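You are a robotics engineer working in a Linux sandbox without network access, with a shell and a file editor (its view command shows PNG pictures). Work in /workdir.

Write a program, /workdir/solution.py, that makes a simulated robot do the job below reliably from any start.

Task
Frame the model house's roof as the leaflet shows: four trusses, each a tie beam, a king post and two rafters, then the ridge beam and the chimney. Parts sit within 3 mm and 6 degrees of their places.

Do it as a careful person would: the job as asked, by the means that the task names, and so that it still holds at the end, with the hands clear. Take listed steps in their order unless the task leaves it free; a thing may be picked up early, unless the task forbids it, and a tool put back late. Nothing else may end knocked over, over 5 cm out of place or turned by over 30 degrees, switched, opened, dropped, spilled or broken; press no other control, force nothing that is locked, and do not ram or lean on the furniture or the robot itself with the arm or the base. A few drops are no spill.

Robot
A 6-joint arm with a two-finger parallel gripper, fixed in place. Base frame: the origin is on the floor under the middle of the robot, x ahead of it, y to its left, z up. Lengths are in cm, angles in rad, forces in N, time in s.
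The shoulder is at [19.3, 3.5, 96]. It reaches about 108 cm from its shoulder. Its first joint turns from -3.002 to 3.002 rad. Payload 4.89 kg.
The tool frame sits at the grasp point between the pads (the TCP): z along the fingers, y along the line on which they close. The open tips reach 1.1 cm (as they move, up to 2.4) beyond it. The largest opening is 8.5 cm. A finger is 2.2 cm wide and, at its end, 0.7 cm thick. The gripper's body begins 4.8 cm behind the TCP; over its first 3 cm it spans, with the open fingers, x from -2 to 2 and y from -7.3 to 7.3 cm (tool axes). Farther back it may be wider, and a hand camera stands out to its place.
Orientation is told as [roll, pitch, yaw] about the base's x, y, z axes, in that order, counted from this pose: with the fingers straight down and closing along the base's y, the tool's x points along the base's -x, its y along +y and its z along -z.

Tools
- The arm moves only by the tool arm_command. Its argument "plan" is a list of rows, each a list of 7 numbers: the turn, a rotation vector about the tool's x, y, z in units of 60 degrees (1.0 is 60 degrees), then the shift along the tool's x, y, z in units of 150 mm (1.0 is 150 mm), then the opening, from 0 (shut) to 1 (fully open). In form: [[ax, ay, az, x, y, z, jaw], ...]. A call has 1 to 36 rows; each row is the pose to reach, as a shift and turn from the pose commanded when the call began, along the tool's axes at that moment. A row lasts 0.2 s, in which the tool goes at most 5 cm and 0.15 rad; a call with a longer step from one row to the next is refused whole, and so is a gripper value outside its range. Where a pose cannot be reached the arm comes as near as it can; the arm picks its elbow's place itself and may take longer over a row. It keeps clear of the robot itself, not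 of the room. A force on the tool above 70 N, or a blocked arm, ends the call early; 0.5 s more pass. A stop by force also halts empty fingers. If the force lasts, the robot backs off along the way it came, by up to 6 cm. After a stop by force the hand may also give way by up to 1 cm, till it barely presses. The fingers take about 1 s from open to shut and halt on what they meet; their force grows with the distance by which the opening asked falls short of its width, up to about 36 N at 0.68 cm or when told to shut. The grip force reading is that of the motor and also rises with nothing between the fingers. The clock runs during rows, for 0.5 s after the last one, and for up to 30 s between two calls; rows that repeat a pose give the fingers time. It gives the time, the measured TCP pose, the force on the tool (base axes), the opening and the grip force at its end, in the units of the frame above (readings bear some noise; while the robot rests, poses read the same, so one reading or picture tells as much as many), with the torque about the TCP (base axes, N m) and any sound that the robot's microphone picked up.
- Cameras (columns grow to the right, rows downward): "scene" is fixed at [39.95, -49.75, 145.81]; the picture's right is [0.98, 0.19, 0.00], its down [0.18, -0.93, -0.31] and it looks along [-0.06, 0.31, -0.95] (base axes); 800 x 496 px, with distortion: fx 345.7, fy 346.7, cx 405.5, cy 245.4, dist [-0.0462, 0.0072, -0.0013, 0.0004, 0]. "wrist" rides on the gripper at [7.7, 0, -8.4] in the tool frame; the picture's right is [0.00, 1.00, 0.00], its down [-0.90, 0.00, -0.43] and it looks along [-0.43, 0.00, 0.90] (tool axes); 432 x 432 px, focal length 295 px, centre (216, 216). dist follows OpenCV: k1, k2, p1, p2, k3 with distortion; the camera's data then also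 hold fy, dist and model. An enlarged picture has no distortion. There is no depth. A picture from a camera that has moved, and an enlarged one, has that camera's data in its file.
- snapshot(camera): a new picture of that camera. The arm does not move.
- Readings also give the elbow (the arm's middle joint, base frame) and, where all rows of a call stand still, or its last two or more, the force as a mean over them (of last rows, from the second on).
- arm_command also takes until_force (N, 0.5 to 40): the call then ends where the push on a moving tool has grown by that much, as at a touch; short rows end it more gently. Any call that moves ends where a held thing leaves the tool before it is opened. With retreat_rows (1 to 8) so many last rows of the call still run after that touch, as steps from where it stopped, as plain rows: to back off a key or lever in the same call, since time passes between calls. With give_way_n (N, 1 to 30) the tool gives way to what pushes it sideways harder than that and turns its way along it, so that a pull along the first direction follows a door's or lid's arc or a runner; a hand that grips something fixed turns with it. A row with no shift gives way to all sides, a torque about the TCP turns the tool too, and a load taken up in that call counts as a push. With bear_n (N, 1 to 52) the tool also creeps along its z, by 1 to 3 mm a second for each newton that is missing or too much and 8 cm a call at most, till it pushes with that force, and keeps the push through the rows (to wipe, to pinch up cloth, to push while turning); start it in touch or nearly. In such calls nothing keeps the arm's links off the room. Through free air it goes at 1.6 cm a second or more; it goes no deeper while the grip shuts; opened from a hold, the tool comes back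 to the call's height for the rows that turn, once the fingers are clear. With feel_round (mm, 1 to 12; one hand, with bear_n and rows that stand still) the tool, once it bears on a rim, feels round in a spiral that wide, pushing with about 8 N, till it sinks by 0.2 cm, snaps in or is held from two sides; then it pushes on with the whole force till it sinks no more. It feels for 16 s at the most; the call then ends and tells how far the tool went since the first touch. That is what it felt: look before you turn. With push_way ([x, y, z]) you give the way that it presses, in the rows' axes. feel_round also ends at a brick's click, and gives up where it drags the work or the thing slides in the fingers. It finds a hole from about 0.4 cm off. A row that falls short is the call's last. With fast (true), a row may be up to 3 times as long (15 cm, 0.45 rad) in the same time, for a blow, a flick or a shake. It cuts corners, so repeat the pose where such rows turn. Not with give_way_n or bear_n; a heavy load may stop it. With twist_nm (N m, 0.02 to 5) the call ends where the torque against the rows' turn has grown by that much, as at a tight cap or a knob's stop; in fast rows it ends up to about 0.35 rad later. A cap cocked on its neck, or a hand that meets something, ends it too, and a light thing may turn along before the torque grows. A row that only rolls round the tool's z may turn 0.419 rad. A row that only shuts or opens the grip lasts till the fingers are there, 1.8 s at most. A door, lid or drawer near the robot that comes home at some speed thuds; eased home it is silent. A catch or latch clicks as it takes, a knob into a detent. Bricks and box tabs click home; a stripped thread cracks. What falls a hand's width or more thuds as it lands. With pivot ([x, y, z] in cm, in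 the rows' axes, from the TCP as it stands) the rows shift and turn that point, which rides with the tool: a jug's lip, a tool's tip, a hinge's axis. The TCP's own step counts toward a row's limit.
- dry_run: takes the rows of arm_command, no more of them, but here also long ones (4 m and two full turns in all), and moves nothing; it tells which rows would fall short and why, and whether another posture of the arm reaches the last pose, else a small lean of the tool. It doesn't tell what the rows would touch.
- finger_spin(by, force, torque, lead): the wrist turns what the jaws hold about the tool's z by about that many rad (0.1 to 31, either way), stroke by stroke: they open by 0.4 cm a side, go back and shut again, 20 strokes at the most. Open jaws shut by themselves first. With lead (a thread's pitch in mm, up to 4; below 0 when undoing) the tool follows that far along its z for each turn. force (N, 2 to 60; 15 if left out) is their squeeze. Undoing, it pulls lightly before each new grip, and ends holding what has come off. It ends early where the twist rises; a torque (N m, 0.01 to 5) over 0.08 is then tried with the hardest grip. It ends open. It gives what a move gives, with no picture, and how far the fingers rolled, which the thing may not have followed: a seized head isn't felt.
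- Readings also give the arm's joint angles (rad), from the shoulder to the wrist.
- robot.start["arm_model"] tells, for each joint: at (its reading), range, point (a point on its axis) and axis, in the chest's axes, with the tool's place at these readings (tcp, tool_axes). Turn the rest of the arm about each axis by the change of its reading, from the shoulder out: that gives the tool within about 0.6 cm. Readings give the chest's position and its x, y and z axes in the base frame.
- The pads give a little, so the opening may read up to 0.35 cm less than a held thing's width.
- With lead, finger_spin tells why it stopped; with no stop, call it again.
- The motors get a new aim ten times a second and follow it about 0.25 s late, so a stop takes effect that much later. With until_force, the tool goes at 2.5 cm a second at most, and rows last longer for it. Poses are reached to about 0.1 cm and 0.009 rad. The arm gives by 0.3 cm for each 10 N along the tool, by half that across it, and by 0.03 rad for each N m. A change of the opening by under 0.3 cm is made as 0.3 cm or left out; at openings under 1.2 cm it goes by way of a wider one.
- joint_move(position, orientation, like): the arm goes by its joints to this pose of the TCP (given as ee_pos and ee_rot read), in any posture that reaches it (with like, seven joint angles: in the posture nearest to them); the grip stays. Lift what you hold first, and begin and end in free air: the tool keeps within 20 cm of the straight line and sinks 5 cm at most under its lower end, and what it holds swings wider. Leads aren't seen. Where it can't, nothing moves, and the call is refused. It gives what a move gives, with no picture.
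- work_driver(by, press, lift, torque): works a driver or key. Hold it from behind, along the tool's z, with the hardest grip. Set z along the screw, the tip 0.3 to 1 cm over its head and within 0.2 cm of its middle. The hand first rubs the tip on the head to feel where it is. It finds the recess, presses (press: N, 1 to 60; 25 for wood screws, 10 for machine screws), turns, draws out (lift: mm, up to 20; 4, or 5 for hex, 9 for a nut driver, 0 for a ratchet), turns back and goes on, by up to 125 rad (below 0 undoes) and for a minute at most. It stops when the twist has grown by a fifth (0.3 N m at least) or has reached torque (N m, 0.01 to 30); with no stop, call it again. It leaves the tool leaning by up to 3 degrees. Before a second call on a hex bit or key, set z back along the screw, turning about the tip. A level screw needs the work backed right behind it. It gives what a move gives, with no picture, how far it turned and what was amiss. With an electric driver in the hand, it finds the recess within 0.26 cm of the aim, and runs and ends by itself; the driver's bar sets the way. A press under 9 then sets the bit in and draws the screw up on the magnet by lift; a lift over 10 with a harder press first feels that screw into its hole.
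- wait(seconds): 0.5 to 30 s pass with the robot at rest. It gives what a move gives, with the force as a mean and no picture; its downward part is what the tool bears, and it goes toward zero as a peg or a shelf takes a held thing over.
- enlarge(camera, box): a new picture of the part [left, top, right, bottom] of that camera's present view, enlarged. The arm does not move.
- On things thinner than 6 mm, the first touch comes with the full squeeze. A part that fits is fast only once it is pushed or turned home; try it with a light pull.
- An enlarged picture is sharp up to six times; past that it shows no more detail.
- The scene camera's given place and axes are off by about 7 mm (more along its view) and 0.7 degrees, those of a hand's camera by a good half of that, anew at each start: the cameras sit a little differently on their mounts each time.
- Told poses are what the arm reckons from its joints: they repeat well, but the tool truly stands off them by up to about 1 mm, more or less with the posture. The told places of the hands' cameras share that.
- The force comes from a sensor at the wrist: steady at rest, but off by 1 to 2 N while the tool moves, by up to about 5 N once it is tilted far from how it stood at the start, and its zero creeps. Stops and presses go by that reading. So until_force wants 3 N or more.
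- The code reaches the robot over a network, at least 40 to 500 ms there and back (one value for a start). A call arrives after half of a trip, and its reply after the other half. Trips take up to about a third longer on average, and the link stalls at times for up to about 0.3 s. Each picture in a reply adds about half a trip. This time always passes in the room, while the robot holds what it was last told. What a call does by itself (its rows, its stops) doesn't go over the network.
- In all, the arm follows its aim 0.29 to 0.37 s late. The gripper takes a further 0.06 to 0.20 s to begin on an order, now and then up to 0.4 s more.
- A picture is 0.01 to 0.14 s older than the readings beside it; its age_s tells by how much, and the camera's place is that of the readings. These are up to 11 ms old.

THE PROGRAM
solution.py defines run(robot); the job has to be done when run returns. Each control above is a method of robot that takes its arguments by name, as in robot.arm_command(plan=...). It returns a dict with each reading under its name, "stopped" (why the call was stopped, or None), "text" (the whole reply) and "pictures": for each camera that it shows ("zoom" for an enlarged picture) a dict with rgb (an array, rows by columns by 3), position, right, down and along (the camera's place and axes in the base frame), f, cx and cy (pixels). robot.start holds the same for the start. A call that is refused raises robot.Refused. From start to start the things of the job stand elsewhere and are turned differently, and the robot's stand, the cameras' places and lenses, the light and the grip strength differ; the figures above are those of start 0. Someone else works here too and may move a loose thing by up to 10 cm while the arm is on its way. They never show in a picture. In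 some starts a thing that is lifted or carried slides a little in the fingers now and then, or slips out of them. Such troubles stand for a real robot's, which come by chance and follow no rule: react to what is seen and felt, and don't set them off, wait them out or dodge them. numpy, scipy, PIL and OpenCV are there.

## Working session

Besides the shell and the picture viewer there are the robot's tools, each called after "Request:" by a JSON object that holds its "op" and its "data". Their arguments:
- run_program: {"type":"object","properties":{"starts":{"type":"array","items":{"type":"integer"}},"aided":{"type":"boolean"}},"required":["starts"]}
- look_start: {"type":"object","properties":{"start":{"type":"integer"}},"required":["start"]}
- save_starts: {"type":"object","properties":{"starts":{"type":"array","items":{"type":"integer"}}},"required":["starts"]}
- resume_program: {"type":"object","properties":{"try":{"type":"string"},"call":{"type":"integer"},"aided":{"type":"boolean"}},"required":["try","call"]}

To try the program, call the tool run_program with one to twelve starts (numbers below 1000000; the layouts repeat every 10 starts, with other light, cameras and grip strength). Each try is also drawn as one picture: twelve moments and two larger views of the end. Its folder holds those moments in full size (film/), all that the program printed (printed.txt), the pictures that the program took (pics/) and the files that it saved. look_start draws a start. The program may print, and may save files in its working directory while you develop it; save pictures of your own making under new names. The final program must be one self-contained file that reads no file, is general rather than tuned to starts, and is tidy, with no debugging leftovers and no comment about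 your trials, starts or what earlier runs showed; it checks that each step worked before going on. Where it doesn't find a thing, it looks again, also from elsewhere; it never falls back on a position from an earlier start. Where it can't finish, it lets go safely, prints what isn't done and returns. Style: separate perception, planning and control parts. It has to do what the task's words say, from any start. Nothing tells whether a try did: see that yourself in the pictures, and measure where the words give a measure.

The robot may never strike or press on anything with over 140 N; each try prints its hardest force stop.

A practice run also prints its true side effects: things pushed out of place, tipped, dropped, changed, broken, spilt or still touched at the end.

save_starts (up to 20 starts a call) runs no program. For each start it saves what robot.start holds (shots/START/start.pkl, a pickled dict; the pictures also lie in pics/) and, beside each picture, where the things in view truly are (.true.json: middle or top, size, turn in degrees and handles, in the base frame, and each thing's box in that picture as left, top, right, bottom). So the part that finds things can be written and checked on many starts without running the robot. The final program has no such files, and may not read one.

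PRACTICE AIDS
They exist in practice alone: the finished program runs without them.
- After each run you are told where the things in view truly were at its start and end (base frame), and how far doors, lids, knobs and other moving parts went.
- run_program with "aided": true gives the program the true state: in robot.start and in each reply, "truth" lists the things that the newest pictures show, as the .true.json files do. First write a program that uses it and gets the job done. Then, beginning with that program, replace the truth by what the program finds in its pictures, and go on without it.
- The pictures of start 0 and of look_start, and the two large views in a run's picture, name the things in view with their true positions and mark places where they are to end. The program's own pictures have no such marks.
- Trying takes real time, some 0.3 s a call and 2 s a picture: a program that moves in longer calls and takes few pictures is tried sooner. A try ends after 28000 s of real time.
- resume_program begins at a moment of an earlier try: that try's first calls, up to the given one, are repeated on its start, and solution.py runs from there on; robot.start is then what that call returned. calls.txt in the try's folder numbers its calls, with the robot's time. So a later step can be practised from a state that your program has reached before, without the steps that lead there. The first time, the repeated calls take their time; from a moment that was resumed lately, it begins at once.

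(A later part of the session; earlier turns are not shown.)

```bash
cd /workdir; awk -F'[][ ]' '$2>=740 && $2<=1070' runs/043_start114/log.txt | cut -c1-210 | grep -v -E "checkpoint" | head -130
```

```text
[745 t=1861] detect rafter [([54.8, 81.7, 74.6], 0.89, True)] missing 0 1.0s
[749 t=1875]   examine pic 235 rafter True 0.94 True [54.81 81.64 74.63][ 90.  -0. 133.] moved [-0.03 -0.   -0.05][-0. -0.  0.]
[749 t=1875]  route rafter [54.8 81.6 74.6] inf [] 0.1s
[749 t=1875]  route rafter [43.7 82.1 74.6] inf [] 0.1s
[749 t=1875]  route rafter [54.8 81.6 74.6] inf [] 0.2s
[749 t=1875]  route rafter [43.7 82.1 74.6] inf [] 0.2s
[749 t=1875]  route rafter [54.8 81.6 74.6] inf [] 0.2s
[749 t=1875]  route rafter [43.7 82.1 74.6] inf [] 0.2s
[749 t=1875] DRAG rafter [54.8 81.6 74.6] ('[55.28 81.77 77.93][ 180.   15. -150.]', 'lean 15 camz -0.26', array([-0., -9.,  0.])) 2.3s
[752 t=1894]    send 27 [4.0] True off [ 0.02  0.01 -0.03] 0.003 F [1.1, 3.4, 2.3] M [-0.28, 0.11, -0.03] gap 0.0   
[757 t=1903]   examine pic 237 rafter True 0.95 True [54.9  73.42 74.63][ 90.  -0. 133.] moved [0.5  0.   0.61][-0.  0.  0.]
[757 t=1903]  route rafter [54.9 73.4 74.6] 11.9 [(1.35, 2.15, 'holder', 'lean 54 camz -0.59'), (1.4, 3.0, 'house', 'lean 60 camz 0.87')] 0.6s
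[757 t=1903] TAKE rafter [54.9  73.42 74.63][ 90.  -0. 133.] tip [ 0.1  0.3 -0.2] lean 45 camz 0.71
[759 t=1913]   follow pic 238 rafter True 0.94 True [54.84 73.37 74.63][ 90.   -0.  133.2] moved [ 0.    0.   -0.08][-0.   0.1  0. ]
[761 t=1919]   grip 0 gap 1.37 26.7 F [0.6, 1.4, 0.3]
[762 t=1921] PUT holder
[765 t=1930]   sight pic 239 load 0.81 slid [-0.32  0.55] 0.1 holder 0.91 [-0.02 -0.13] off  [0.07 0.48 4.87] [-0.3 -0.1  0.4]
[768 t=1934]   sight pic 240 load 0.92 slid [ 0.03 -0.03] 0.2 holder 0.94 [-0.03 -0.04] off  [-0.03 -0.11  2.49] [-0.4 -0.1 -0.2]
[770 t=1937]   press True twist 0.09 dF [ 0.  -0.4  0.4] short [0.   0.01 0.5 ]
[772 t=1938]   sight pic 241 load 0.90 slid [-0.01 -0.01] 0.0 holder 0.93 [ 0.01 -0.02] off  [ 0.01 -0.03  3.33] [ 0.2 -0.4 -0.2]
[774 t=1940]   sight pic 242 load 0.90 slid [ 0.01 -0.01] 0.1 holder 0.90 [ 0.   -0.02] off  [0.02 0.04 2.5 ] [-0.3  0.2  0.2]
[776 t=1944]   press True twist 0.09 dF [ 0.6 -0.1  0.9] short [-0.01  0.   -0.01]
[777 t=1946]   press False twist 0.07 dF [-1.  -0.7  4.5] short [-0.05 -0.02  0.26]
[778 t=1946]   sight pic 243 load 0.94 slid [-0.03  0.  ] -0.1 holder 0.92 [0.01 0.01] off  [-0.03 -0.    0.1 ] [ 0.6 -0.1  0.1]
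[779 t=1948]   grip 2.95 gap 2.92 0.0 F [1.2, 2.3, -1.0]
[781 t=1952]   follow pic 244 rafter True 0.94 False [42.5  79.17 78.67][ 20.1 -87.9 114.6] moved [ 0.01 -0.1   0.14][-0.1  0.  -1.3]
[781 t=1952]  route rafter [42.5 79.2 78.7] 7.8 [(1.4, 3.0, 'house', 'lean 60 camz 0.87')] 0.2s
[781 t=1952] TAKE rafter [42.5  79.17 78.67][ 20.1 -87.9 114.6] tip [-1.2  0.  -0.6] lean 28 camz -0.47
[784 t=1962]   follow pic 245 rafter True 0.88 False [42.18 79.04 78.69][-10.2 -86.  146.1] moved [ 0.02  0.31 -0.13][1.3 1.9 1.5]
[786 t=1968]   grip 0 gap 1.4 26.5 F [0.5, 1.8, 0.4]
[787 t=1970] PUT rafter 3 on the far side
[798 t=1993]   examine pic 250 house False 0.28 True [56.83 47.08 73.91][ -0.1   0.  -45. ] moved [ 0. -0.  0.][0. 0. 0.]
[798 t=1993] !!! Trying again: the house may have moved.
[798 t=1993]  route rafter [71.2 35.5 98.3] 3.4 [(1.4, 0.0, 'house', 'lean 61 camz 0.88')] 0.1s
[798 t=1993] PUT rafter 3 on the far side
[809 t=2010]   examine pic 255 house False 0.24 True [57.04 46.84 73.9 ][ -0.1   0.  -44.9] moved [ 0. -0.  0.][0. 0. 0.]
[809 t=2010] !!! Trying again: the house may have moved.
[809 t=2010]  route rafter [71.3 35.2 98.2] 3.4 [(1.4, 0.0, 'house', 'lean 62 camz 0.88')] 0.1s
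[809 t=2010] PUT rafter 4 on the far side
[820 t=2028]   examine pic 260 house False 0.24 True [57.05 46.81 73.9 ][ -0.1   0.  -44.8] moved [-0.  0.  0.][-0.  0.  0.]
[820 t=2028] !!! Trying again: the house may have moved.
[820 t=2028] PUT ASIDE
[823 t=2042]   grip 3.4 gap 3.4 0.1 F [0.9, 1.6, 2.8]
[823 t=2042] DROP rafter [77.9 33.2 75.7] house frame [24.4  5.   1.8]
[824 t=2046] TAKE STOCK
[830 t=2056] ROOF house 0.11 [ 0.02 -0.01] [0.07, 0.13, 0.08, 0.16, -0.04, 0.06, 0.13, 0.07, 0.05, 0.07, 0.1, 0.09, 0.07, 0.1]
[830 t=2056]   examine pic 263 house False 0.24 True [57.06 46.79 73.89][ -0.1   0.  -44.7] moved [-0.  0.  0.][-0.  0.  0.]
[834 t=2064]   examine pic 265 rafter True 0.79 False [56.91 38.17 82.56][ -2.    9.2 -50.3] moved [ 0.33 -3.24 -0.54][-2.   9.3 -5.4]
[839 t=2078]   examine pic 267 rafter True 0.78 False [57.29 37.91 83.14][  0.6   0.  -50.2] moved [0.34 0.11 0.65][ 2.6 -9.2 -0.3]
[839 t=2078] detect rafter [([50.4, 36.5, 85.6], 0.57, False)] missing 0 1.8s
[843 t=2088]   examine pic 269 rafter True 0.71 False [53.13 33.12 81.1 ][145.7  78.9 -80. ] moved [ 1.22 -3.55 -2.  ][146.9  78.7 -34.6]
[847 t=2097]   examine pic 271 rafter True 0.82 False [52.68 34.01 83.15][  0.2   0.2 -50. ] moved [-2.2  -0.07  0.61][-153.4   79.5   20.5]
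[851 t=2106]   examine pic 273 rafter True 0.95 False [50.03 46.34 83.14][ -0.9   0.5 131. ] moved [-0.96 -3.68  0.03][-1.   0.4 -4.9]
[855 t=2115]   examine pic 275 rafter True 0.86 False [49.99 46.35 83.13][ -0.5   0.  130.9] moved [ 0.04  0.02 -0.01][ 0.4 -0.4 -0.1]
[859 t=2120]   examine pic 277 rafter True 0.67 False [56.56 48.18 84.33][-168.1   40.7  -34.2] moved [-4.27 -3.6   1.25][-167.9   40.8 -169.1]
[863 t=2130]   examine pic 279 rafter True 0.88 False [54.67 50.2  83.13][ -0.7   0.  130.8] moved [-1.27 -0.05  2.74][-178.1  -42.  -170.4]
[867 t=2139]   examine pic 281 rafter True 0.66 False [60.74 52.46 84.5 ][-161.2   51.3  -27.2] moved [-4.24 -3.66  1.43][-161.2   51.3 -162.2]
[871 t=2148]   examine pic 283 rafter True 0.86 False [59.15 54.14 83.13][ -0.7   0.  130.9] moved [-0.29  0.09  2.68][-178.4  -53.8 -168.4]
[875 t=2156]   examine pic 285 rafter False 0.14 False [59.4  57.1  83.06][ -0.   -0.  134.9] moved [0. 0. 0.][0. 0. 0.]
[875 t=2156] LOSE rafter [59.4 57.1 83.1] 0.14
[879 t=2161]   examine pic 287 post True 0.86 False [53.67 42.14 79.44][ -0.1  -0.  131.1] moved [0.87 3.34 0.14][ -0.3  -0.3 176.1]
[883 t=2168]   examine pic 289 post True 0.85 False [58.33 45.94 79.42][  0.1   0.2 -49.4] moved [1.51 3.25 0.13][ 0.5  0.5 -4.8]
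[887 t=2175]   examine pic 291 post True 0.84 False [62.78 49.9  79.42][  0.2   0.1 -49.4] moved [1.91 3.2  0.15][ 0.2  0.1 -4.8]
[891 t=2183]   examine pic 293 post False 0.03 False [63.33 53.22 79.29][ -0.3   0.  -44.5] moved [ 0.  0. -0.][-0.  0.  0.]
[891 t=2183] LOSE post [63.3 53.2 84.2] 0.03
[895 t=2190]   examine pic 295 tie False 0.10 False [50.75 40.41 79.8 ][ -0.1   0.1 -45.3] moved [-0. -0.  0.][0. 0. 0.]
[895 t=2190] LOSE tie [50.7 40.4 79.8] 0.10
[899 t=2198]   examine pic 297 tie False 0.11 False [54.97 44.67 79.79][ -0.1  -0.1 -44.6] moved [-0.  0.  0.][ 0.  0. -0.]
[899 t=2198] LOSE tie [55.  44.7 79.8] 0.11
[903 t=2207]   examine pic 299 tie False 0.13 False [59.19 48.93 79.8 ][ -0.1  -0.3 -45.3] moved [0. 0. 0.][-0.  0. -0.]
[903 t=2207] LOSE tie [59.2 48.9 79.8] 0.13
[907 t=2216]   examine pic 301 tie False 0.51 False [63.38 53.17 79.77][ -0.1   0.1 -45.1] moved [-0. -0. -0.][-0.  0. -0.]
[907 t=2216] LOSE tie [63.4 53.2 79.8] 0.51
[935 t=2255] LOSE rafter [50.4 36.5 85.6] 0.21
[935 t=2255] detect post [([49.1, 38.3, 84.4], 0.6, False)] missing 0 1.5s
[935 t=2255] detect tie [] missing 4 11.8s
[935 t=2255] detect rafter [([78.0, 33.1, 75.1], 0.86, True), ([45.4, 42.6, 83.1], 0.79, False)] missing 0 2.1s
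[941 t=2283] detect tie [] missing 4 4.7s
[949 t=2298] detect tie [] missing 4 17.6s
[949 t=2298] TAKE STOCK
[955 t=2325] ROOF house 0.07 [ 0.03 -0.09] []
[955 t=2325]   examine pic 325 house True 0.74 True [55.98 44.05 73.93][ -0.   -0.  -49.6] moved [ 1.12 -2.62  0.05][ 0.1 -0.  -5. ]
[955 t=2325] ROOF house 0.66 [ 0. -0.] []
[985 t=2368] detect tie [] missing 4 8.5s
[985 t=2368] !!! Trying again: a tie is not to be found.
[989 t=2386] ENTER king post 2 True [ 0.07 -0.03  0.09][-0.2 -0.   0.5]
[989 t=2386]   examine pic 342 post True 0.86 False [53.67 42.18 79.41][  0.2   0.  -49.1] moved [ 0.03 -0.03  0.02][  0.4   0.2 179.8]
[993 t=2392] ENTER king post 3 True [0.07 0.08 0.06][ 0.2 -0.  -0.1]
[993 t=2392]   examine pic 344 post True 0.82 False [58.37 46.   79.39][  0.2  -0.1 -49.7] moved [0.04 0.04 0.  ][ 0.2 -0.3 -0.8]
[997 t=2398] ENTER king post 4 True [-0.09  0.02  0.08][ 0.2  0.  -0.2]
[997 t=2398]   examine pic 346 post True 0.85 False [62.78 49.97 79.4 ][  0.2   0.  -49.8] moved [ 0.01 -0.03  0.04][-0.2 -0.3 -0.3]
[1001 t=2404] ENTER rafter 2 on the chimney's side True [0.03 0.02 0.01][-0.2  0.1  0.4]
[1001 t=2404]   examine pic 348 rafter True 0.95 False [50.02 46.4  83.14][ -0.2   0.1 130.8] moved [-0.03 -0.01  0.02][ 0.4  0.2 -0. ]
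[1005 t=2410] ENTER rafter 3 on the chimney's side True [-0.05 -0.05 -0.01][-1.3 -0.1  0.6]
[1005 t=2410]   examine pic 350 rafter True 0.96 False [54.68 50.27 83.11][ -1.3  -0.1 131.1] moved [ 0.   -0.01  0.04][ 0.8  0.1 -0.4]
[1009 t=2415] ENTER rafter 4 on the chimney's side True [ 0.04  0.   -0.06][-0.7 -0.1  0.6]
[1009 t=2415]   examine pic 352 rafter True 0.96 False [59.15 54.2  83.06][ -0.7  -0.1 131. ] moved [ 0.   -0.02 -0.06][ 1.  -0.3 -0.4]
[1013 t=2421] ENTER rafter 1 on the far side True [-0.05  0.04 -0.01][ 0.9 -0.1 -0.8]
[1013 t=2421]   examine pic 354 rafter True 0.96 False [52.77 33.99 83.12][  0.8  -0.1 -50.4] moved [-0.01  0.05 -0.02][ 0.5 -0.4 -0.7]
[1017 t=2426] ENTER rafter 2 on the far side True [-0.05  0.06 -0.02][ 1.1 -0.1 -1. ]
[1017 t=2426]   examine pic 356 rafter True 0.96 False [57.36 37.9  83.11][  1.   -0.1 -50.6] moved [ 0.01  0.06 -0.03][ 1.3 -0.2 -0.8]
[1021 t=2432] ENTER king post 1 True [-0.11 -0.    0.1 ][ 0.2 -0.   0.5]
[1021 t=2432]   examine pic 358 post True 0.80 False [49.05 38.3  79.43][  0.2  -0.  -49.1] moved [-0.03 -0.03 -0.02][ 0.  -0.3  0.1]
[1025 t=2438]   tell_apart 0 -> 11  
[1025 t=2438] ENTER rafter 1 on the chimney's side True [ 0.07  0.04 -0.02][-0.5  0.1  0.4]
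[1025 t=2438]   examine pic 360 rafter True 0.93 False [45.4  42.53 83.11][ -0.5   0.1 130.8] moved [-0.    0.   -0.03][-0.5 -0.1  0.4]
[1031 t=2448] ROOF house 0.73 [-0.09 -0.02] [0.68, 0.73, 0.82, 0.81, 0.83, 0.87, 0.83, 0.87, 0.76, 0.75]
[1031 t=2448] TAKE STOCK
[1037 t=2457] ROOF house 0.73 [-0.01 -0.  ] [0.68, 0.74, 0.82, 0.76, 0.77, 0.88, 0.84, 0.86, 0.84, 0.82]
[1067 t=2498] detect tie [] missing 4 8.5s
[1067 t=2498] !!! Trying again: a tie is not to be found.
[1067 t=2498] TAKE STOCK
```

```bash
cd /workdir && export OMP_NUM_THREADS=1 OPENBLAS_NUM_THREADS=1; cat src/32_find.py; sed -n 110,215p src/30_fit.py; python3 dev/rv.py 043_start114 "[246,247,248,249,250,261,262,263]" 4 1.0
```

```text
# ======================================================================================================
# Perception: finding things by their colour
# ======================================================================================================

# Logarithms of red over green, green over blue and brightness, each against the table's; and their spreads.
PAINTS = {"grey": ((0.0, 0.0, -0.1), (0.04, 0.05, 0.22)), "white": ((0.04, 0.09, 0.6), (0.04, 0.06, 0.2)),
          "pale": ((0.13, 0.29, 0.5), (0.035, 0.07, 0.35)), "tan": ((0.26, 0.36, 0.1), (0.04, 0.07, 0.35)),
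          "red": ((0.51, 0.41, -0.25), (0.06, 0.07, 0.35)), "brick": ((0.58, 0.22, -0.6), (0.08, 0.05, 0.35)),
          "dark": ((0.3, 0.25, -0.85), (0.08, 0.08, 0.25)), "black": ((0.0, 0.05, -0.9), (0.08, 0.08, 0.3))}
# For each kind: its own paint, the paints of what may be in front of it, and the fineness of the search in cm.
LOOKS = {"house": ("pale", (), 1.0), "leaflet": ("white", ("pale", "tan", "red", "brick", "dark"), 1.5),
         "chimney": ("brick", ("white",), 0.5), "post": ("dark", ("tan",), 0.4), "stand": ("tan", ("dark",), 0.5),
         "rack": ("tan", ("red",), 0.7), "holder": ("tan", ("red",), 0.4), "tie": ("pale", (), 0.45),
         "ridge": ("white", (), 0.45), "rafter": ("red", (), 0.4), "pads": ("black", (), 0)}
TWO_TONED = ("house", "leaflet", "chimney")
ALSO_PAINTED = {"house": ("white", "tan"), "leaflet": tuple(PAINTS), "chimney": ("red", "dark", "white"),
                "post": ("brick", "red", "tan"), "stand": ("pale",), "rack": ("pale", "dark"),
                "holder": ("pale", "dark"), "tie": ("white", "tan"), "ridge": (), "rafter": ("brick", "dark", "tan"),
                "hand": tuple(PAINTS)}
LONG_AXIS = {"tie": X, "ridge": X, "post": Z, "chimney": Z, "rafter": unit((FOOT_HOLE - HEAD_HOLE, 0, -RAFTER_RISE))}
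LOOKALIKES = {"tie": turn(X, np.pi / 2), "ridge": turn(X, np.pi / 2), "rafter": turn(Y, np.pi)}
# Other ways round in which a part has much the same outline from afar.
OTHER_WAYS = {"post": [shift(0, 0, 8.4) @ turn(X, np.pi)],
              "chimney": [turn(Z, np.pi / 2), *(shift(0, 0, 13) @ turn(axis, np.pi) for axis in (X, unit(X + Y)))]}


def log_colours(rgb):
    red, green, blue = np.moveaxis(np.log(np.asarray(rgb, np.float32) + 4), -1, 0)
    return np.stack([red - green, green - blue, green], -1)


def table_colour(views):
    """The table is the least yellow of the broad, evenly lit stretches below the hand."""
    colours = np.vstack([log_colours(cv2.blur(view.rgb, (5, 5))[:260:4, ::4]).reshape(-1, 3) for view in views])
    colours = colours[np.abs(colours[:, 2] - np.median(colours[:, 2])) < 0.5]
    warmth = colours[:, 0] + colours[:, 1]
    return np.median(colours[warmth < np.percentile(warmth, 25)], axis=0)


def paint_shares(rgb, table):
    """For every second pixel, how likely each paint is."""
    colours = log_colours(cv2.GaussianBlur(rgb, (0, 0), 0.8)[::2, ::2]) - table
    bare = (np.abs(colours) < (0.04, 0.05, 0.4)).all(-1)
    colours[..., 2] -= np.median(colours[bare, 2]) if bare.mean() > 0.1 else 0
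    likely = np.array([(1 + (((colours - mean) / spread) ** 2).sum(-1) / 8) ** -5.5
                       for mean, spread in PAINTS.values()])
    return dict(zip(PAINTS, (likely / (likely.sum(0) + 1e-4)).astype(np.float32)))


def sketch(view, body):
    """The depth of a body at every second pixel of a view; infinite where it is not."""
    T = view.place(body)
    if body not in view.sketches or not np.array_equal(view.sketches[body][0], T):
        depths, back = np.full(view.size[::-1] // 2, np.inf, np.float32), inv(T)
        for k, corners in enumerate(body.shape.hulls):
            pixels, depth = view.project(apply(T, corners))
            (u0, v0), (u1, v1) = np.clip([pixels.min(0) / 2, pixels.max(0) / 2 + 1], 0, view.size // 2).astype(int)
            if u1 > u0 and v1 > v0 and depth.max() > 1:
                rays = view.rays(2.0 * np.stack(np.meshgrid(np.arange(u0, u1), np.arange(v0, v1)), -1)) @ back[:3, :3].T
                window = depths[v0:v1, u0:u1]
                np.minimum(window, body.shape.meet(k, apply(back, view.T[:3, 3]), rays), out=window)
        view.sketches[body] = T.copy(), depths if np.isfinite(depths).any() else None
    return view.sketches[body][1]


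def votes(view, kind, known):
    """Pixel by pixel: how much speaks for an unknown thing of a kind, and the depth at which known things begin."""
    paint, in_front, _ = LOOKS[kind]
    shares = view.paints
    nearest, explained = np.full_like(shares[paint], 999), np.zeros(shares[paint].shape, np.uint8)
    for body in (*known, *view.riders):
        depths = sketch(view, body) if body.kind != "pads" else None
        if depths is not None:
            nearest = np.minimum(nearest, depths)
            if paint in ALSO_PAINTED[body.kind] or paint == LOOKS[body.kind][0]:
                explained |= np.isfinite(depths)
    share = shares[paint]
    if kind == "ridge":
        width = int(2 * view.f / (view.T[2, 3] - known[0].T[2, 3])) + 2
        share = cv2.morphologyEx(share, cv2.MORPH_TOPHAT, np.ones((width, width)))
    against = 1 - share - 0.8 * sum(shares[other] for other in in_front)
    return share * (1 - cv2.dilate(explained, np.ones((3, 3)))) - 1.3 * against, cv2.erode(nearest, np.ones((3, 3)))


class Volume:
    """A grid of cells over the table that holds the views' mean vote for an unknown thing in each."""

    def __init__(self, views, kind, known, low, high):
        self.cell, self.low = LOOKS[kind][2], np.array(low, float)
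        nx, ny, nz = np.ceil((high - self.low) / self.cell).astype(int) + 1
        total, count = np.zeros((2, nz, ny, nx), np.float32)
        for view in views:
            vote, nearest = votes(view, kind, known)
            blur = max(0.3, self.cell * view.f / np.linalg.norm(view.T[2, 3] - low[2]) / 5)
            layers = np.dstack([cv2.GaussianBlur(vote, (0, 0), blur), nearest])
            lens = np.array([[view.f / 2, 0, view.centre[0] / 2], [0, view.f / 2, view.centre[1] / 2], [0, 0, 1]])
            matrix = lens @ (inv(view.T) @ pose(self.cell * np.eye(3), self.low))[:3]
            slant = (matrix[2, 0] * np.arange(nx) + matrix[2, 1] * np.arange(ny)[:, None]).astype(np.float32)
            for level in range(nz):
                plane = np.column_stack([matrix[:, :2], matrix[:, 3] + level * matrix[:, 2]])
                warped = cv2.warpPerspective(layers, plane, (int(nx), int(ny)),
                                             flags=cv2.INTER_NEAREST | cv2.WARP_INVERSE_MAP)
                depth = slant + np.float32(plane[2, 2])
                seen = (depth > 3) & (depth < warped[..., 1] + 1.5 * self.cell)
                total[level] += warped[..., 0] * seen
                count[level] += seen
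        self.values = total / (count + 0.4)

    def best(self, cells, attitudes, probes, ring, count):
        """The best poses that put a body's middle in one of the cells, turned by one of the attitudes."""
        pad = int(np.linalg.norm(ring, axis=1).max() / self.cell) + 2
        values = np.pad(self.values, ((1, 1), (pad, pad), (pad, pad)))
        values[0] = -1
        strides = np.array([1, values.shape[2], values.shape[1] * values.shape[2]])
        weights = np.r_[np.full(len(probes), 1 / len(probes)), np.full(len(ring), -0.3 / len(ring))].astype(np.float32)
        offsets = np.round(np.vstack([probes, ring]) @ attitudes.transpose(0, 2, 1) / self.cell) @ strides
        offsets, starts = offsets.T.astype(np.int32), ((cells + (pad, pad, 1)) @ strides).astype(np.int32)
        score = sum(values.take(starts[:, None] + offsets[k], mode="clip") for k in range(4)).ravel() * weights[0]
        pairs, done = np.arange(len(score)), 4
        for keep, upto in ((150000, 14), (15000, len(weights)), (count, len(weights))):
            if len(pairs) > keep:
                kept = np.argpartition(-score, keep)[:keep]
                pairs, score = pairs[kept], score[kept]
            where, how = np.divmod(pairs, len(attitudes))
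            for k in range(done, upto):
                score += weights[k] * values.take(starts[where] + offsets[k, how], mode="clip")
            done = upto
        order = np.argsort(-score)
        return score[order], attitudes[how[order]], self.low + self.cell * cells[where[order]]


@functools.lru_cache(None)
def probes_of(kind):
    """Points, counted from its middle, where a thing shows its own paint; and points around it that do not."""
    shape, cell = SHAPES[kind], LOOKS[kind][2]
    low, high = shape.corners.min(0), shape.corners.max(0)
    cloud = np.random.default_rng(0).uniform(low - 2.5 * cell, high + 2.5 * cell, (60000, 3))
    depth = shape.depth(cloud)
    inside, around = depth < -min(0.2, cell / 2), (depth > 1.3 * cell) & (depth < 2 * cell)
    x, y, z = cloud.T
    if kind == "house":
        inside &= (z < BASE_TOP) & ((np.abs(x) < WALL_X - 2.5) | (x < SOCKET_X) & (np.abs(y) > 4))
        around = around & (z > 0) & (z < BASE_TOP) | (depth < 0) & (z > WALL_TOP - 1)
    elif kind == "leaflet":
        inside, around = (depth < 0) & (z > 1) & (z < 18), (depth > 2) & (z > 0) & (z < 1) & (x < 0)
    elif kind == "chimney":
        inside &= (z > CHIMNEY_TENON) & (z < 9)
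        around &= z < 9
    elif kind not in PARTS:
        inside &= (np.hypot(x, y) > 1.5) | (kind != "holder")
        around &= (z > 0) & (z < high[2])
    return scattered(cloud[inside], 48) - shape.centre, scattered(cloud[around], 48) - shape.centre


@functools.lru_cache(None)
def attitudes_of(kind, any_way):
    """The ways in which a thing may be turned: as it was laid out, or any way at all."""
    step = min(10 * DEG, 1.5 * LOOKS[kind][2] / SHAPES[kind].radius)
    yaws = np.array([turn(Z, yaw)[:3, :3] for yaw in np.arange(0, 2 * np.pi, step)])
    if not any_way:
        return yaws[:len(yaws) // (1 if kind in ("house", "rack", "leaflet") else 2) + 1]
    axis = LONG_AXIS[kind]
    level = inv(frame(Y, axis) @ turn(Y, -np.pi / 2))
    rolls = {"rafter": np.arange(0, 360, 22.5), "post": np.arange(0, 180, 22.5), "chimney": (0, 45, 90, 135)}
    pitches = np.arange(0, 60 * DEG, 1.3 * step)
    pitches = np.r_[pitches, -pitches[1:] if axis is Z else [], [] if kind == "rafter" else -np.pi / 2]
    return np.vstack([yaws @ (turn(Y, pitch) @ turn(X, roll * DEG) @ level)[:3, :3]
                      for pitch in pitches for roll in rolls.get(kind, (0,))])


def guesses(views, kind, known, low, high, any_way):
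    """Poses at which an unknown thing of a kind may stand, in groups of rivals, the likeliest group first."""
    shape, (probes, ring) = SHAPES[kind], probes_of(kind)
    volume = Volume(views, kind, known, low, high)
    levels = np.arange(len(volume.values))
    if not any_way and kind != "house":
        above_table = shape.centre[2] - shape.corners[:, 2].min() + RACK_PLATE * (kind == "post")
        levels = np.round([above_table / volume.cell]).astype(int)
    size = 2 * int(min(shape.radius / 2, 1 if kind in LONG_AXIS else 9) / volume.cell) + 1
    height = 0 if any_way else int(np.round(np.median(probes[:, 2]) / volume.cell))
    levels = levels[(levels + height >= 0) & (levels + height < len(volume.values))]
    promise = np.array([cv2.blur(np.maximum(volume.values[level + height], 0), (size, size)) for level in levels])
    promise -= 0.01 * volume.cell * levels[:, None, None] * any_way
    attitudes = attitudes_of(kind, any_way)
    first = np.argsort(-promise, axis=None)[:min((promise > 0.08).sum(), 8000000 // len(attitudes))]
    if not len(first):
        return
    z, y, x = np.unravel_index(first, promise.shape)
    scores, turns, middles = volume.best(np.column_stack([x, y, levels[z]]), attitudes, probes, ring, 4000)
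    points = probes[:24] @ turns.transpose(0, 2, 1) + middles[:, None]
    left = scores > 0.2
    while left.any():
        leader = left.argmax()
        distance = np.linalg.norm(middles - middles[leader], axis=1)
        rivals, group = np.flatnonzero(left & (distance < 2.5) & (scores > 0.7 * scores[leader])), []
        while len(rivals) and len(group) < (6 if any_way else 3):
            group.append(pose(turns[rivals[0]], middles[rivals[0]]) @ shift(-shape.centre))
            taken = cKDTree(probes @ turns[rivals[0]].T + middles[rivals[0]])
            rivals = rivals[taken.query(points[rivals])[0].max(1) > 0.2 * shape.radius ** 0.5 + 2 * volume.cell]
        yield scores[leader], group
        left &= distance > 2.5
        along, outward = (view.project(self.points + 0.01 * way[self.which] @ T[:3, :3].T)[0] - self.pixels
                          for way in (shape.edge_along, shape.edge_n1 + shape.edge_n2))
        self.length = np.minimum(1, 100 * np.linalg.norm(along, axis=1) / self.scale)
        along = unit(along)
        self.across = along[:, ::-1] * (1, -1)
        self.across *= np.where((self.across * outward).sum(1) < 0, -1, 1)[:, None]
        self.reach = np.clip(reach * self.scale, 2.0, 60)[:, None]
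        span = np.arange(-int(self.reach.max()) - 3, int(self.reach.max()) + 4)
        line = self.pixels[:, None] + span[:, None] * self.across[:, None]

        def profile(layer, zoom=1.0):
            return sum(cv2.remap(layer, (zoom * (line + side * along[:, None])).astype(np.float32), None,
                                 cv2.INTER_LINEAR, borderMode=cv2.BORDER_REPLICATE) for side in (-1.5, 0, 1.5)) / 3

        if reach > BY_PAINT:
            paint = profile(view.paints[LOOKS[self.body.kind][0]], 0.5)
            painted = (shape.edge_hull == 0) if self.body.kind in TWO_TONED else shape.edge_kind == CORNER
            step = 0.5 * np.maximum(paint[:, :-2] - paint[:, 2:], 0) * (self.outline & painted[self.which])[:, None]
        else:
            tones = profile(view.tones)
            step = np.linalg.norm(tones[:, 2:] - tones[:, :-2], axis=2) / (tones[:, 1:-1, 0] + 30)
        before, here, after, span = step[:, :-2], step[:, 1:-1], step[:, 2:], span[2:-2]
        merit = ((here >= before) & (here > after) & (np.abs(span) <= self.reach)) * np.minimum(here, 0.2)
        best = np.arange(len(merit)), (merit * np.exp(-(span / self.reach) ** 2)).argmax(1)
        before, here, after = before[best], here[best], after[best]
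        bend = np.minimum(before - 2 * here + after, -1e-9)
        self.miss = span[best[1]] + np.clip((before - after) / bend / 2, -0.5, 0.5)
        self.clarity = (merit[best] > 0) * here ** 4 / (here ** 4 + 0.07 ** 4)
        return self

    def tally(self):
        """For each kind of edge, how much of it the picture bears out, and how much of it there is."""
        weight = self.search(0.12).length * self.telling
        good = weight * self.clarity / (1 + (self.miss / (1.5 * self.noise)) ** 4)
        return np.array([np.bincount(self.body.shape.edge_kind[self.which], amount, 3) for amount in (good, weight)])

    @property
    def noise(self):
        return np.hypot(0.55, 0.025 * self.scale)


def traces(bodies, views, others):
    found = [Trace(view, body, others) for view in views for body in bodies if not body.rides or body in view.riders]
    return [trace for trace in found if len(trace.which) >= 5]


def fit(spreads, views, others, reaches, axes=np.eye(3), drift=POSTURE_ERROR, lens_spread=None):
    """Moves bodies till their edges lie on those of the pictures; what they bear goes with them.

    spreads tells for each body how far off it may be: three shifts and three turns, in the given axes.
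    The views' offsets are found along with them, and so is the camera's seat if it has a lens_spread.
    """
    bodies, lens = list(spreads), views[0].lens
    standing = [body for body in dict.fromkeys([*bodies, *others]) if not body.rides]
    first_view = 6 * len(bodies)
    first_lens = first_view + 3 * len(views)
    spread = np.concatenate([*spreads.values(), np.full(3 * len(views), drift),
                             np.zeros(6) if lens_spread is None else lens_spread])
    stiffness = 1 / np.maximum(spread, 1e-6) ** 2
    moved, found = np.zeros(len(spread)), None
    moved[first_view:first_lens] = np.ravel([view.offset for view in views]) * (drift > 0)
    for reach in reaches:
        found = found or traces(bodies, views, standing)
        normal, pull = np.diag(stiffness), -stiffness * moved
        for trace in found:
            view, body = trace.search(reach).view, trace.body
            seen = apply(inv(view.T), trace.points)
            with_depth = -(trace.across * seen[:, :2]).sum(1) / seen[:, 2]
            slope = np.column_stack([trace.across, with_depth]) * trace.scale[:, None]
            world = slope @ view.T[:3, :3].T
            J, slots = [-world * (not body.rides), -slope, -np.cross(seen, slope)], []
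            for mover in (body, body.bearer) if body.bearer in spreads else (body,):
                J += [world @ axes, np.cross(trace.points - mover.middle, world) @ axes]
                slots += [6 * bodies.index(mover) + k for k in range(6)]
            J = np.hstack(J)
            slots = np.r_[first_view + 3 * views.index(view) + np.arange(3), first_lens + np.arange(6), slots]
            tolerance = np.maximum(trace.noise, trace.reach[:, 0] / (1.5 if reach > BY_PAINT else 3))
            weight = trace.clarity * trace.length / (1 + (trace.miss / tolerance) ** 2) / (2 * trace.noise) ** 2
            normal[np.ix_(slots, slots)] += J.T @ (J * weight[:, None])
            pull[slots] += J.T @ (weight * trace.miss)
        change = np.linalg.solve(normal, pull)
        moved += change
        for body, step in zip(bodies, change[:first_view].reshape(-1, 6)):
            motion = shift(body.middle + axes @ step[:3]) @ turn(axes @ step[3:]) @ shift(-body.middle)
            for carried in [body] + [b for b in standing if b.bearer is body]:
                carried.T = motion @ carried.T
        for view, step in zip(views, change[first_view:first_lens].reshape(-1, 3)):
            view.offset = view.offset + step
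        if lens_spread is not None:
            lens.error = lens.error @ shift(change[-6:-3]) @ turn(change[-3:])
        if reach > 0.25:
            found = None


def tally(bodies, views, others):
    """For each kind of edge, how much of it the views bear out, and how much of it they should show."""
    return sum((trace.tally() for trace in traces(bodies, views, others)), np.zeros((2, 3)))


def agreement(body, views, others):
    """The share of a body's outline that the pictures bear out, and the share of it that they could."""
    good, total = tally([body], views, others).sum(1)
    return good / max(total, 1e-9), total / (0.25 * (body.shape.edge_kind != PEG).sum())
```

View /workdir/v/a.png

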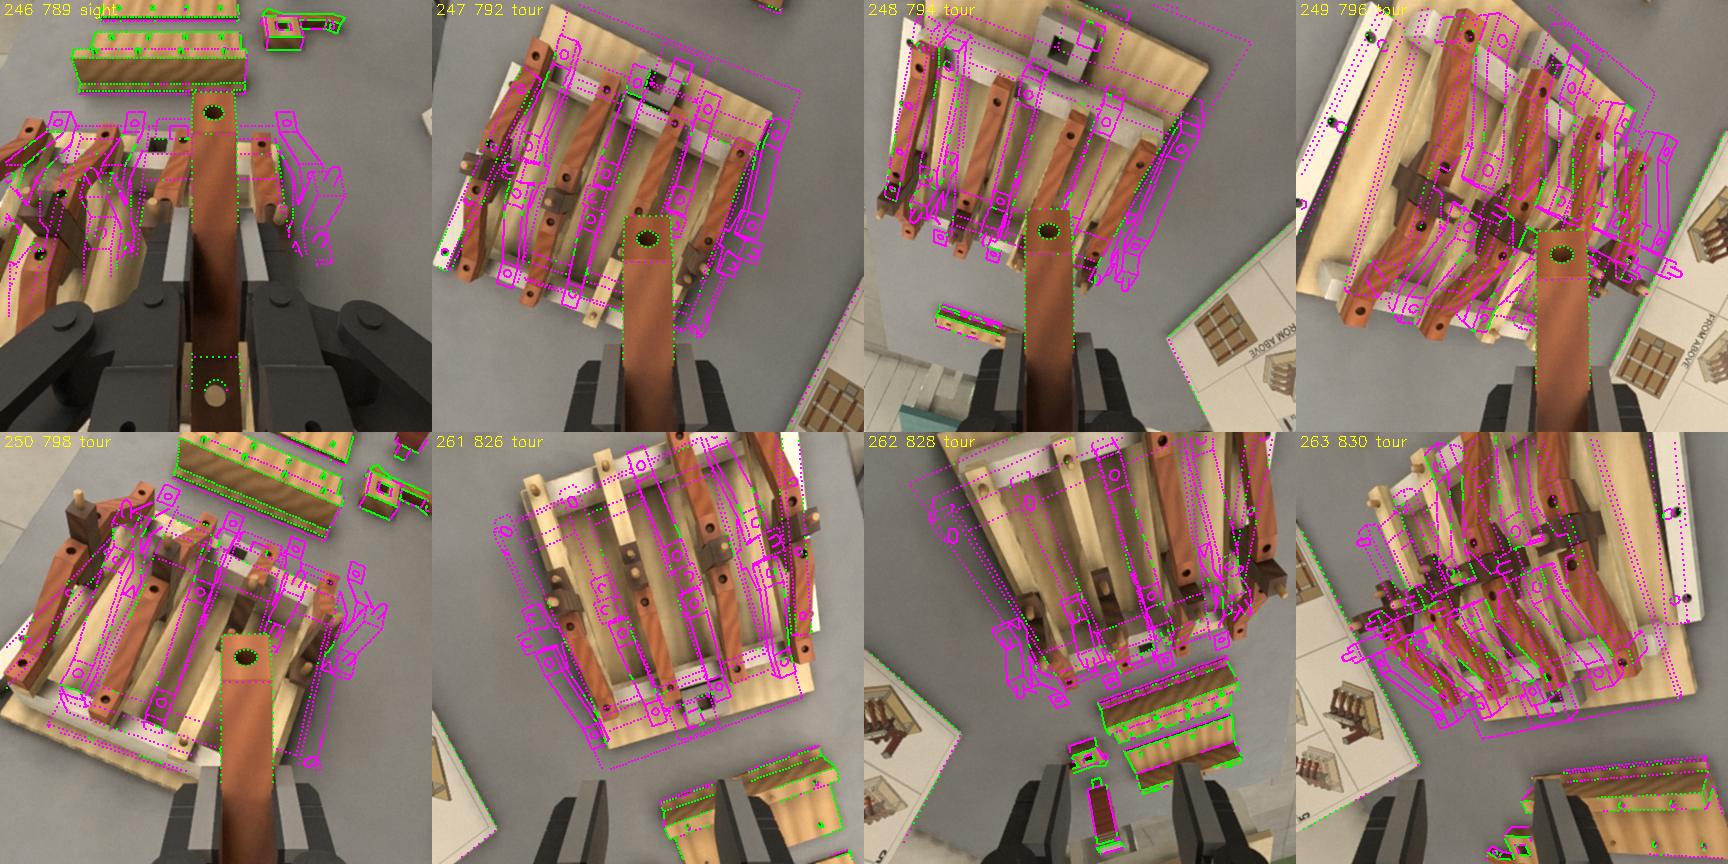

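```bash
cd /workdir && cat runs/0{26,31,43}_*/log.txt | grep -o "ROOF house [0-9.]*" | awk '{print $3}' | sort -n | awk '{a[NR]=$1} END{print NR; for(i=1;i<=12;i++) printf a[i]" "; print "median",a[int(NR/2)]}'; cat runs/043_*/log.txt | grep sight | grep -o "house [0-9.]* " | awk '{print $2}' | sort -n | awk '{a[NR]=$1} END{print NR; for(i=1;i<=12;i++) printf a[i]" "; print "median",a[int(NR/2)]}'; sed -n '/^class Body/,/^class Place/p' src/*.py | head -60; sed -n '/^class Place/,$p' src/20_kit.py; grep -n "def rings" -A6 src/*.py; awk -F'[][ ]' '$2>=112 && $2<=215' runs/043_start115/log.txt | cut -c1-190 | grep -v checkpoint
```

```text
261
0.07 0.11 0.64 0.64 0.65 0.66 0.66 0.66 0.67 0.68 0.69 0.69 median 0.80
612
0.56 0.57 0.60 0.60 0.61 0.65 0.66 0.67 0.68 0.70 0.70 0.70 median 0.86
class Body:
    """One thing in the room, or one that rides with the hand.

    A built-in part has the house as its bearer. Conviction is how much the pictures so far favour the way round
    that a part is taken to be; stays are the poses in which it has been set down on its way, and mishaps count
    how often it has been left in the hand by a setback.
    """

    def __init__(self, kind, T, shape=None, rides=False):
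        self.kind, self.T, self.shape, self.rides = kind, T, shape or SHAPES[kind], rides
        self.flat, self.merit, self.bearer = True, 1.0, None
        self.sunk, self.examined, self.views = 0.0, False, []
        self.conviction, self.stays, self.mishaps = 0.0, [], 0

    def at(self, T):
        """A copy that stands elsewhere."""
        other = copy.copy(self)
        other.T = T
        return other

    @property
    def middle(self):
        return apply(self.T, self.shape.centre)

    @property
    def corners(self):
        return apply(self.T, self.shape.corners)


HALF_TURNS = [turn(axis, np.pi) for axis in (Z, X, Y)]
SYMMETRIES = {"tie": HALF_TURNS, "ridge": HALF_TURNS, "post": HALF_TURNS[:1], "chimney": HALF_TURNS[:1], "rafter": []}


class Place:
class Place:
    """Where a part belongs, in the house's frame.

    The part goes down onto its pegs or into its hole by the depth; till then it keeps off its neighbours by the berth.
    Joints are (point, the place of what it meets there).
    """

    def __init__(self, name, kind, T, depth, joints=(), berth=np.zeros(3)):
        self.name, self.kind, self.depth, self.joints, self.berth = name, kind, depth, joints, berth
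        self.T, self.poses = T, [T] + [T @ S for S in SYMMETRIES[kind]]


def leaflet_steps():
    """The places to be filled, step by step."""
    foot_z = TIE_TOP - POST_TENON
    ties = [Place(f"tie beam {n}", "tie", shift(0, y, TIE_TOP - 0.7), WALL_DOWEL_TOP - WALL_TOP)
            for n, y in enumerate(TRUSS_Y, 1)]
    posts = [Place(f"king post {n}", "post", shift(0, y, foot_z), POST_TENON, [((0, y, TIE_TOP), tie)])
             for n, (y, tie) in enumerate(zip(TRUSS_Y, ties), 1)]
    rafters = [[Place(f"rafter {n} on the {name} side", "rafter",
                      shift(side * (WALL_X - FOOT_HOLE), y, TIE_TOP + RAFTER_TOP) @ turn(Z, np.pi * (side < 0)), 1.2,
                      [((side * WALL_X, y, TIE_TOP), None), ((side * POST_ARM_X, y, foot_z + POST_ARM_TOP + 1), post)],
                      0.4 * side * X)
                for n, (y, post) in enumerate(zip(TRUSS_Y, posts), 1)]
               for side, name in ((-1, "chimney's"), (1, "far"))]
    ridge = Place("ridge beam", "ridge", shift(0, 0, foot_z + POST_TOP + RIDGE_HEIGHT / 2) @ turn(Z, np.pi / 2), 1.3,
                  [((0, y, foot_z + POST_TOP + 1), post) for y, post in zip(TRUSS_Y, posts)])
    chimney = Place("chimney", "chimney", shift(SOCKET_X, 0, SOCKET_TOP - CHIMNEY_TENON), CHIMNEY_TENON)
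    return [ties, posts, *rafters, [ridge], [chimney]]


STEPS = leaflet_steps()
# How each part stands in a square socket, counted from the middle of the socket's floor.
STANDING = {"rafter": [turn(Y, -s * np.pi / 2) @ shift(s * RAFTER_END, 0, -s * (RAFTER_TOP - RAFTER_BLOCK / 2))
                       for s in (1, -1)],
            "tie": [turn(Y, -s * np.pi / 2) @ shift(s * 10.4, 0, 0) for s in (1, -1)],
            "ridge": [], "post": [np.eye(4)], "chimney": [np.eye(4)]}
# How far a rafter that stands on its foot or on its head leans over, in the holder and in the house's tighter socket.
LEANS = {("rafter", "holder"): (1.8 * DEG, 4.9 * DEG), ("rafter", "house"): (0.4 * DEG, 3.4 * DEG)}


# The hand, in the tool frame

PAD_THICKNESS = 0.1


def fingertip(gap):
    """How far the tips reach beyond the TCP."""
    return min(2.4, 1.1 + np.sqrt(5.715 ** 2 - (gap / 2 - 0.46) ** 2) - 4.28)


def hand_boxes(gap):
    """Boxes that enclose the hand, as (pose, half sizes); those of the fingers stand on the +y side only."""
    def upright(x, y0, y1, z0, z1):
        return shift(0, (y0 + y1) / 2, (z0 + z1) / 2), np.array([x, (y1 - y0) / 2, (z1 - z0) / 2])

    def link(a, b, x, radius):
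        a, b = np.r_[0, a], np.r_[0, b]
        half_length = np.linalg.norm(b - a) / 2 + 0.7 * radius
        return frame(np.cross(b - a, X), b - a, (a + b) / 2), np.array([x, radius, half_length])

    side, tip = gap / 2, fingertip(gap)
    swing = np.arctan2(3.76, 4.3) - np.arcsin((side - 0.46) / 5.715)
    knuckle = (3.06 + 3.15 * np.cos(swing) + 0.41 * np.sin(swing), -8.32 + 3.15 * np.sin(swing) - 0.41 * np.cos(swing))
    heel, root = (side + 2.55, tip - 5.05), (side + 0.8, tip - 4.45)
    return [upright(1.1, side, side + 0.7, tip - 3.8, tip), upright(1.0, side + 0.7, side + 1.35, tip - 4.4, tip - 0.7),
            link(root, heel, 1.35, 0.65), link(heel, knuckle, 1.4, 0.7), link((1.27, -7.67), root, 1.95, 0.6),
            upright(2.0, -4.0, 4.0, -7.8, -4.8), upright(3.8, -4.3, 4.3, -14.2, -7.4),
            (shift(8.2, 0, -9.5) @ turn(Y, -0.445), np.array([1.8, 1.8, 1.5])),
            (shift(-5.0, 0, -9.6), np.array([1.9, 1.9, 2.1])),
            (shift(5.4, 0, -11.0) @ turn(Y, -0.445), np.array([2.2, 0.7, 0.7]))]


@functools.lru_cache(None)
def hand_shape(gap, margin=0.1):
    corners = [apply(T, box(*np.outer(half + margin, (-1, 1)).ravel())) for T, half in hand_boxes(gap)[:6]]
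    return Shape(corners + [points * (1, -1, 1) for points in corners[:5]], spacing=0.5)


def pads_shape(gap):
    """The two fingertips, with only the straight edges that frame their black gripping faces."""
    tip = fingertip(gap)
    shape = Shape([box(-1.1, 1.1, s * gap / 2, s * (gap / 2 + 0.7), tip - 3.8, tip) for s in (-1, 1)], spacing=0.1)
    x, y, z = shape.edge_points.T
    kept = (np.abs(y) < gap / 2 + 0.01) & (z > tip - 3.3) & ((np.abs(x) < 0.7) | (z < tip - 0.4))
    y += PAD_THICKNESS * np.sign(y) * (x > 1.09)
    shape.keep_edges(kept)
    return shape
src/10_geometry.py:65:def rings(x, y, levels, sides=20):
src/10_geometry.py-66-    """A round, upright solid through circles given as (radius, height)."""
src/10_geometry.py-67-    angles = np.arange(sides) * 2 * np.pi / sides
src/10_geometry.py-68-    return np.array([(x + r * np.cos(a), y + r * np.sin(a), z) for r, z in levels for a in angles])
src/10_geometry.py-69-
src/10_geometry.py-70-
src/10_geometry.py-71-def scattered(points, count):
[112 t=265]   tell_apart 5 -> 15  
[112 t=265]   follow pic 47 tie True 0.75 True [101.25  17.97  74.74][-0.  -0.  37.3] moved [-0.06 -0.02  0.  ][0.  0.  0.2]
[114 t=273]   grip 0 gap 0.0 20.6 F [-0.7, 0.6, 0.3]
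[115 t=275]   grip 3.0 gap 3.0 0.1 F [-0.5, 0.4, 0.6]
[120 t=286]   examine pic 49 tie True 0.92 False [99.87 12.78 74.91][-0.7  0.2 36.9] moved [-4.25 -3.3   0.17][-0.7  0.2 -0.4]
[120 t=286] detect tie [] missing 1 0.1s
[120 t=286] !!! Trying again: the fingers did not close on a tie.
[120 t=286]  route tie [99.9 12.8 74.9] 4.3 [(1.4, 2.2, 'house', 'lean 15 camz 0.26')] 0.1s
[120 t=286] TAKE tie [99.87 12.78 74.91][-0.7  0.2 36.9] tip [ 1.8  0.  -0.2] lean 15 camz 0.25
[122 t=295]   follow pic 50 tie True 0.87 False [99.87 12.8  74.85][-0.6  0.  36.9] moved [ 0.02  0.02 -0.06][ 0.  -0.2  0. ]
[124 t=302]   grip 0 gap 1.4 25.5 F [-0.4, 0.5, 0.6]
[125 t=305] PUT tie beam 3
[129 t=319]   sight pic 51 load 0.79 slid [-0.04  0.15] -0.3 house 0.91 [-0.1   0.02] off  [ 0.12 -0.08  5.31] [-0.1  0.3 -0.1]
[132 t=324]   sight pic 52 load 0.83 slid [-0. -0.] -0.0 house 0.90 [-0.03 -0.  ] off  [0.05 0.01 2.94] [-0.  -0.2 -0.2]
[134 t=329]   press True twist 0.06 dF [-0.2  0.2 -0.4] short [-0.01  0.   -0.07]
[135 t=332]   press False twist 0.17 dF [-0.5 -0.2  5.3] short [ 0.01 -0.01  0.17]
[136 t=332]   sight pic 53 load 0.88 slid [-0.01 -0.  ] 0.0 house 0.82 [0.02 0.02] off  [-0.02 -0.01 -0.02] [-0.   0.  -0.2]
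[137 t=336]   grip 3.0 gap 3.0 0.0 F [-0.5, 0.8, 0.0]
[139 t=340]   follow pic 54 tie True 0.93 False [63.03 45.02 79.92][  0.    0.3 -46.5] moved [-0.02  0.04  0.05][0.  0.2 0.1]
[139 t=340] ENTER tie beam 3 True [-0.04  0.03  0.01][-0.   0.2 -0.1]
[139 t=340] TAKE STOCK
[145 t=350] ROOF house 0.83 [-0.04  0.05] [0.64, 0.85, 0.83]
[175 t=406] detect tie [] missing 1 10.8s
[175 t=406] !!! Trying again: a tie is not to be found.
[175 t=406] TAKE STOCK
[181 t=431] ROOF house 0.83 [ 0.1  -0.01] [0.88, 0.88, 0.73]
[211 t=484] detect tie [([62.3, 19.2, 74.6], 0.52, False)] missing 0 8.4s
[215 t=503]   examine pic 92 tie True 0.84 True [62.1  19.1  74.74][ -0.   -0.  140.2] moved [0.06 0.19 0.24][15.9  0.2 -0. ]
[215 t=503]  route tie [62.1 19.1 74.7] 4.2 [(1.4, 3.0, 'house', 'lean 0 camz 0.00')] 0.4s
[215 t=503] TAKE tie [62.1  19.1  74.74][ -0.   -0.  140.2] tip [ 1.7  0.  -0.2] lean 0 camz 0.00
```

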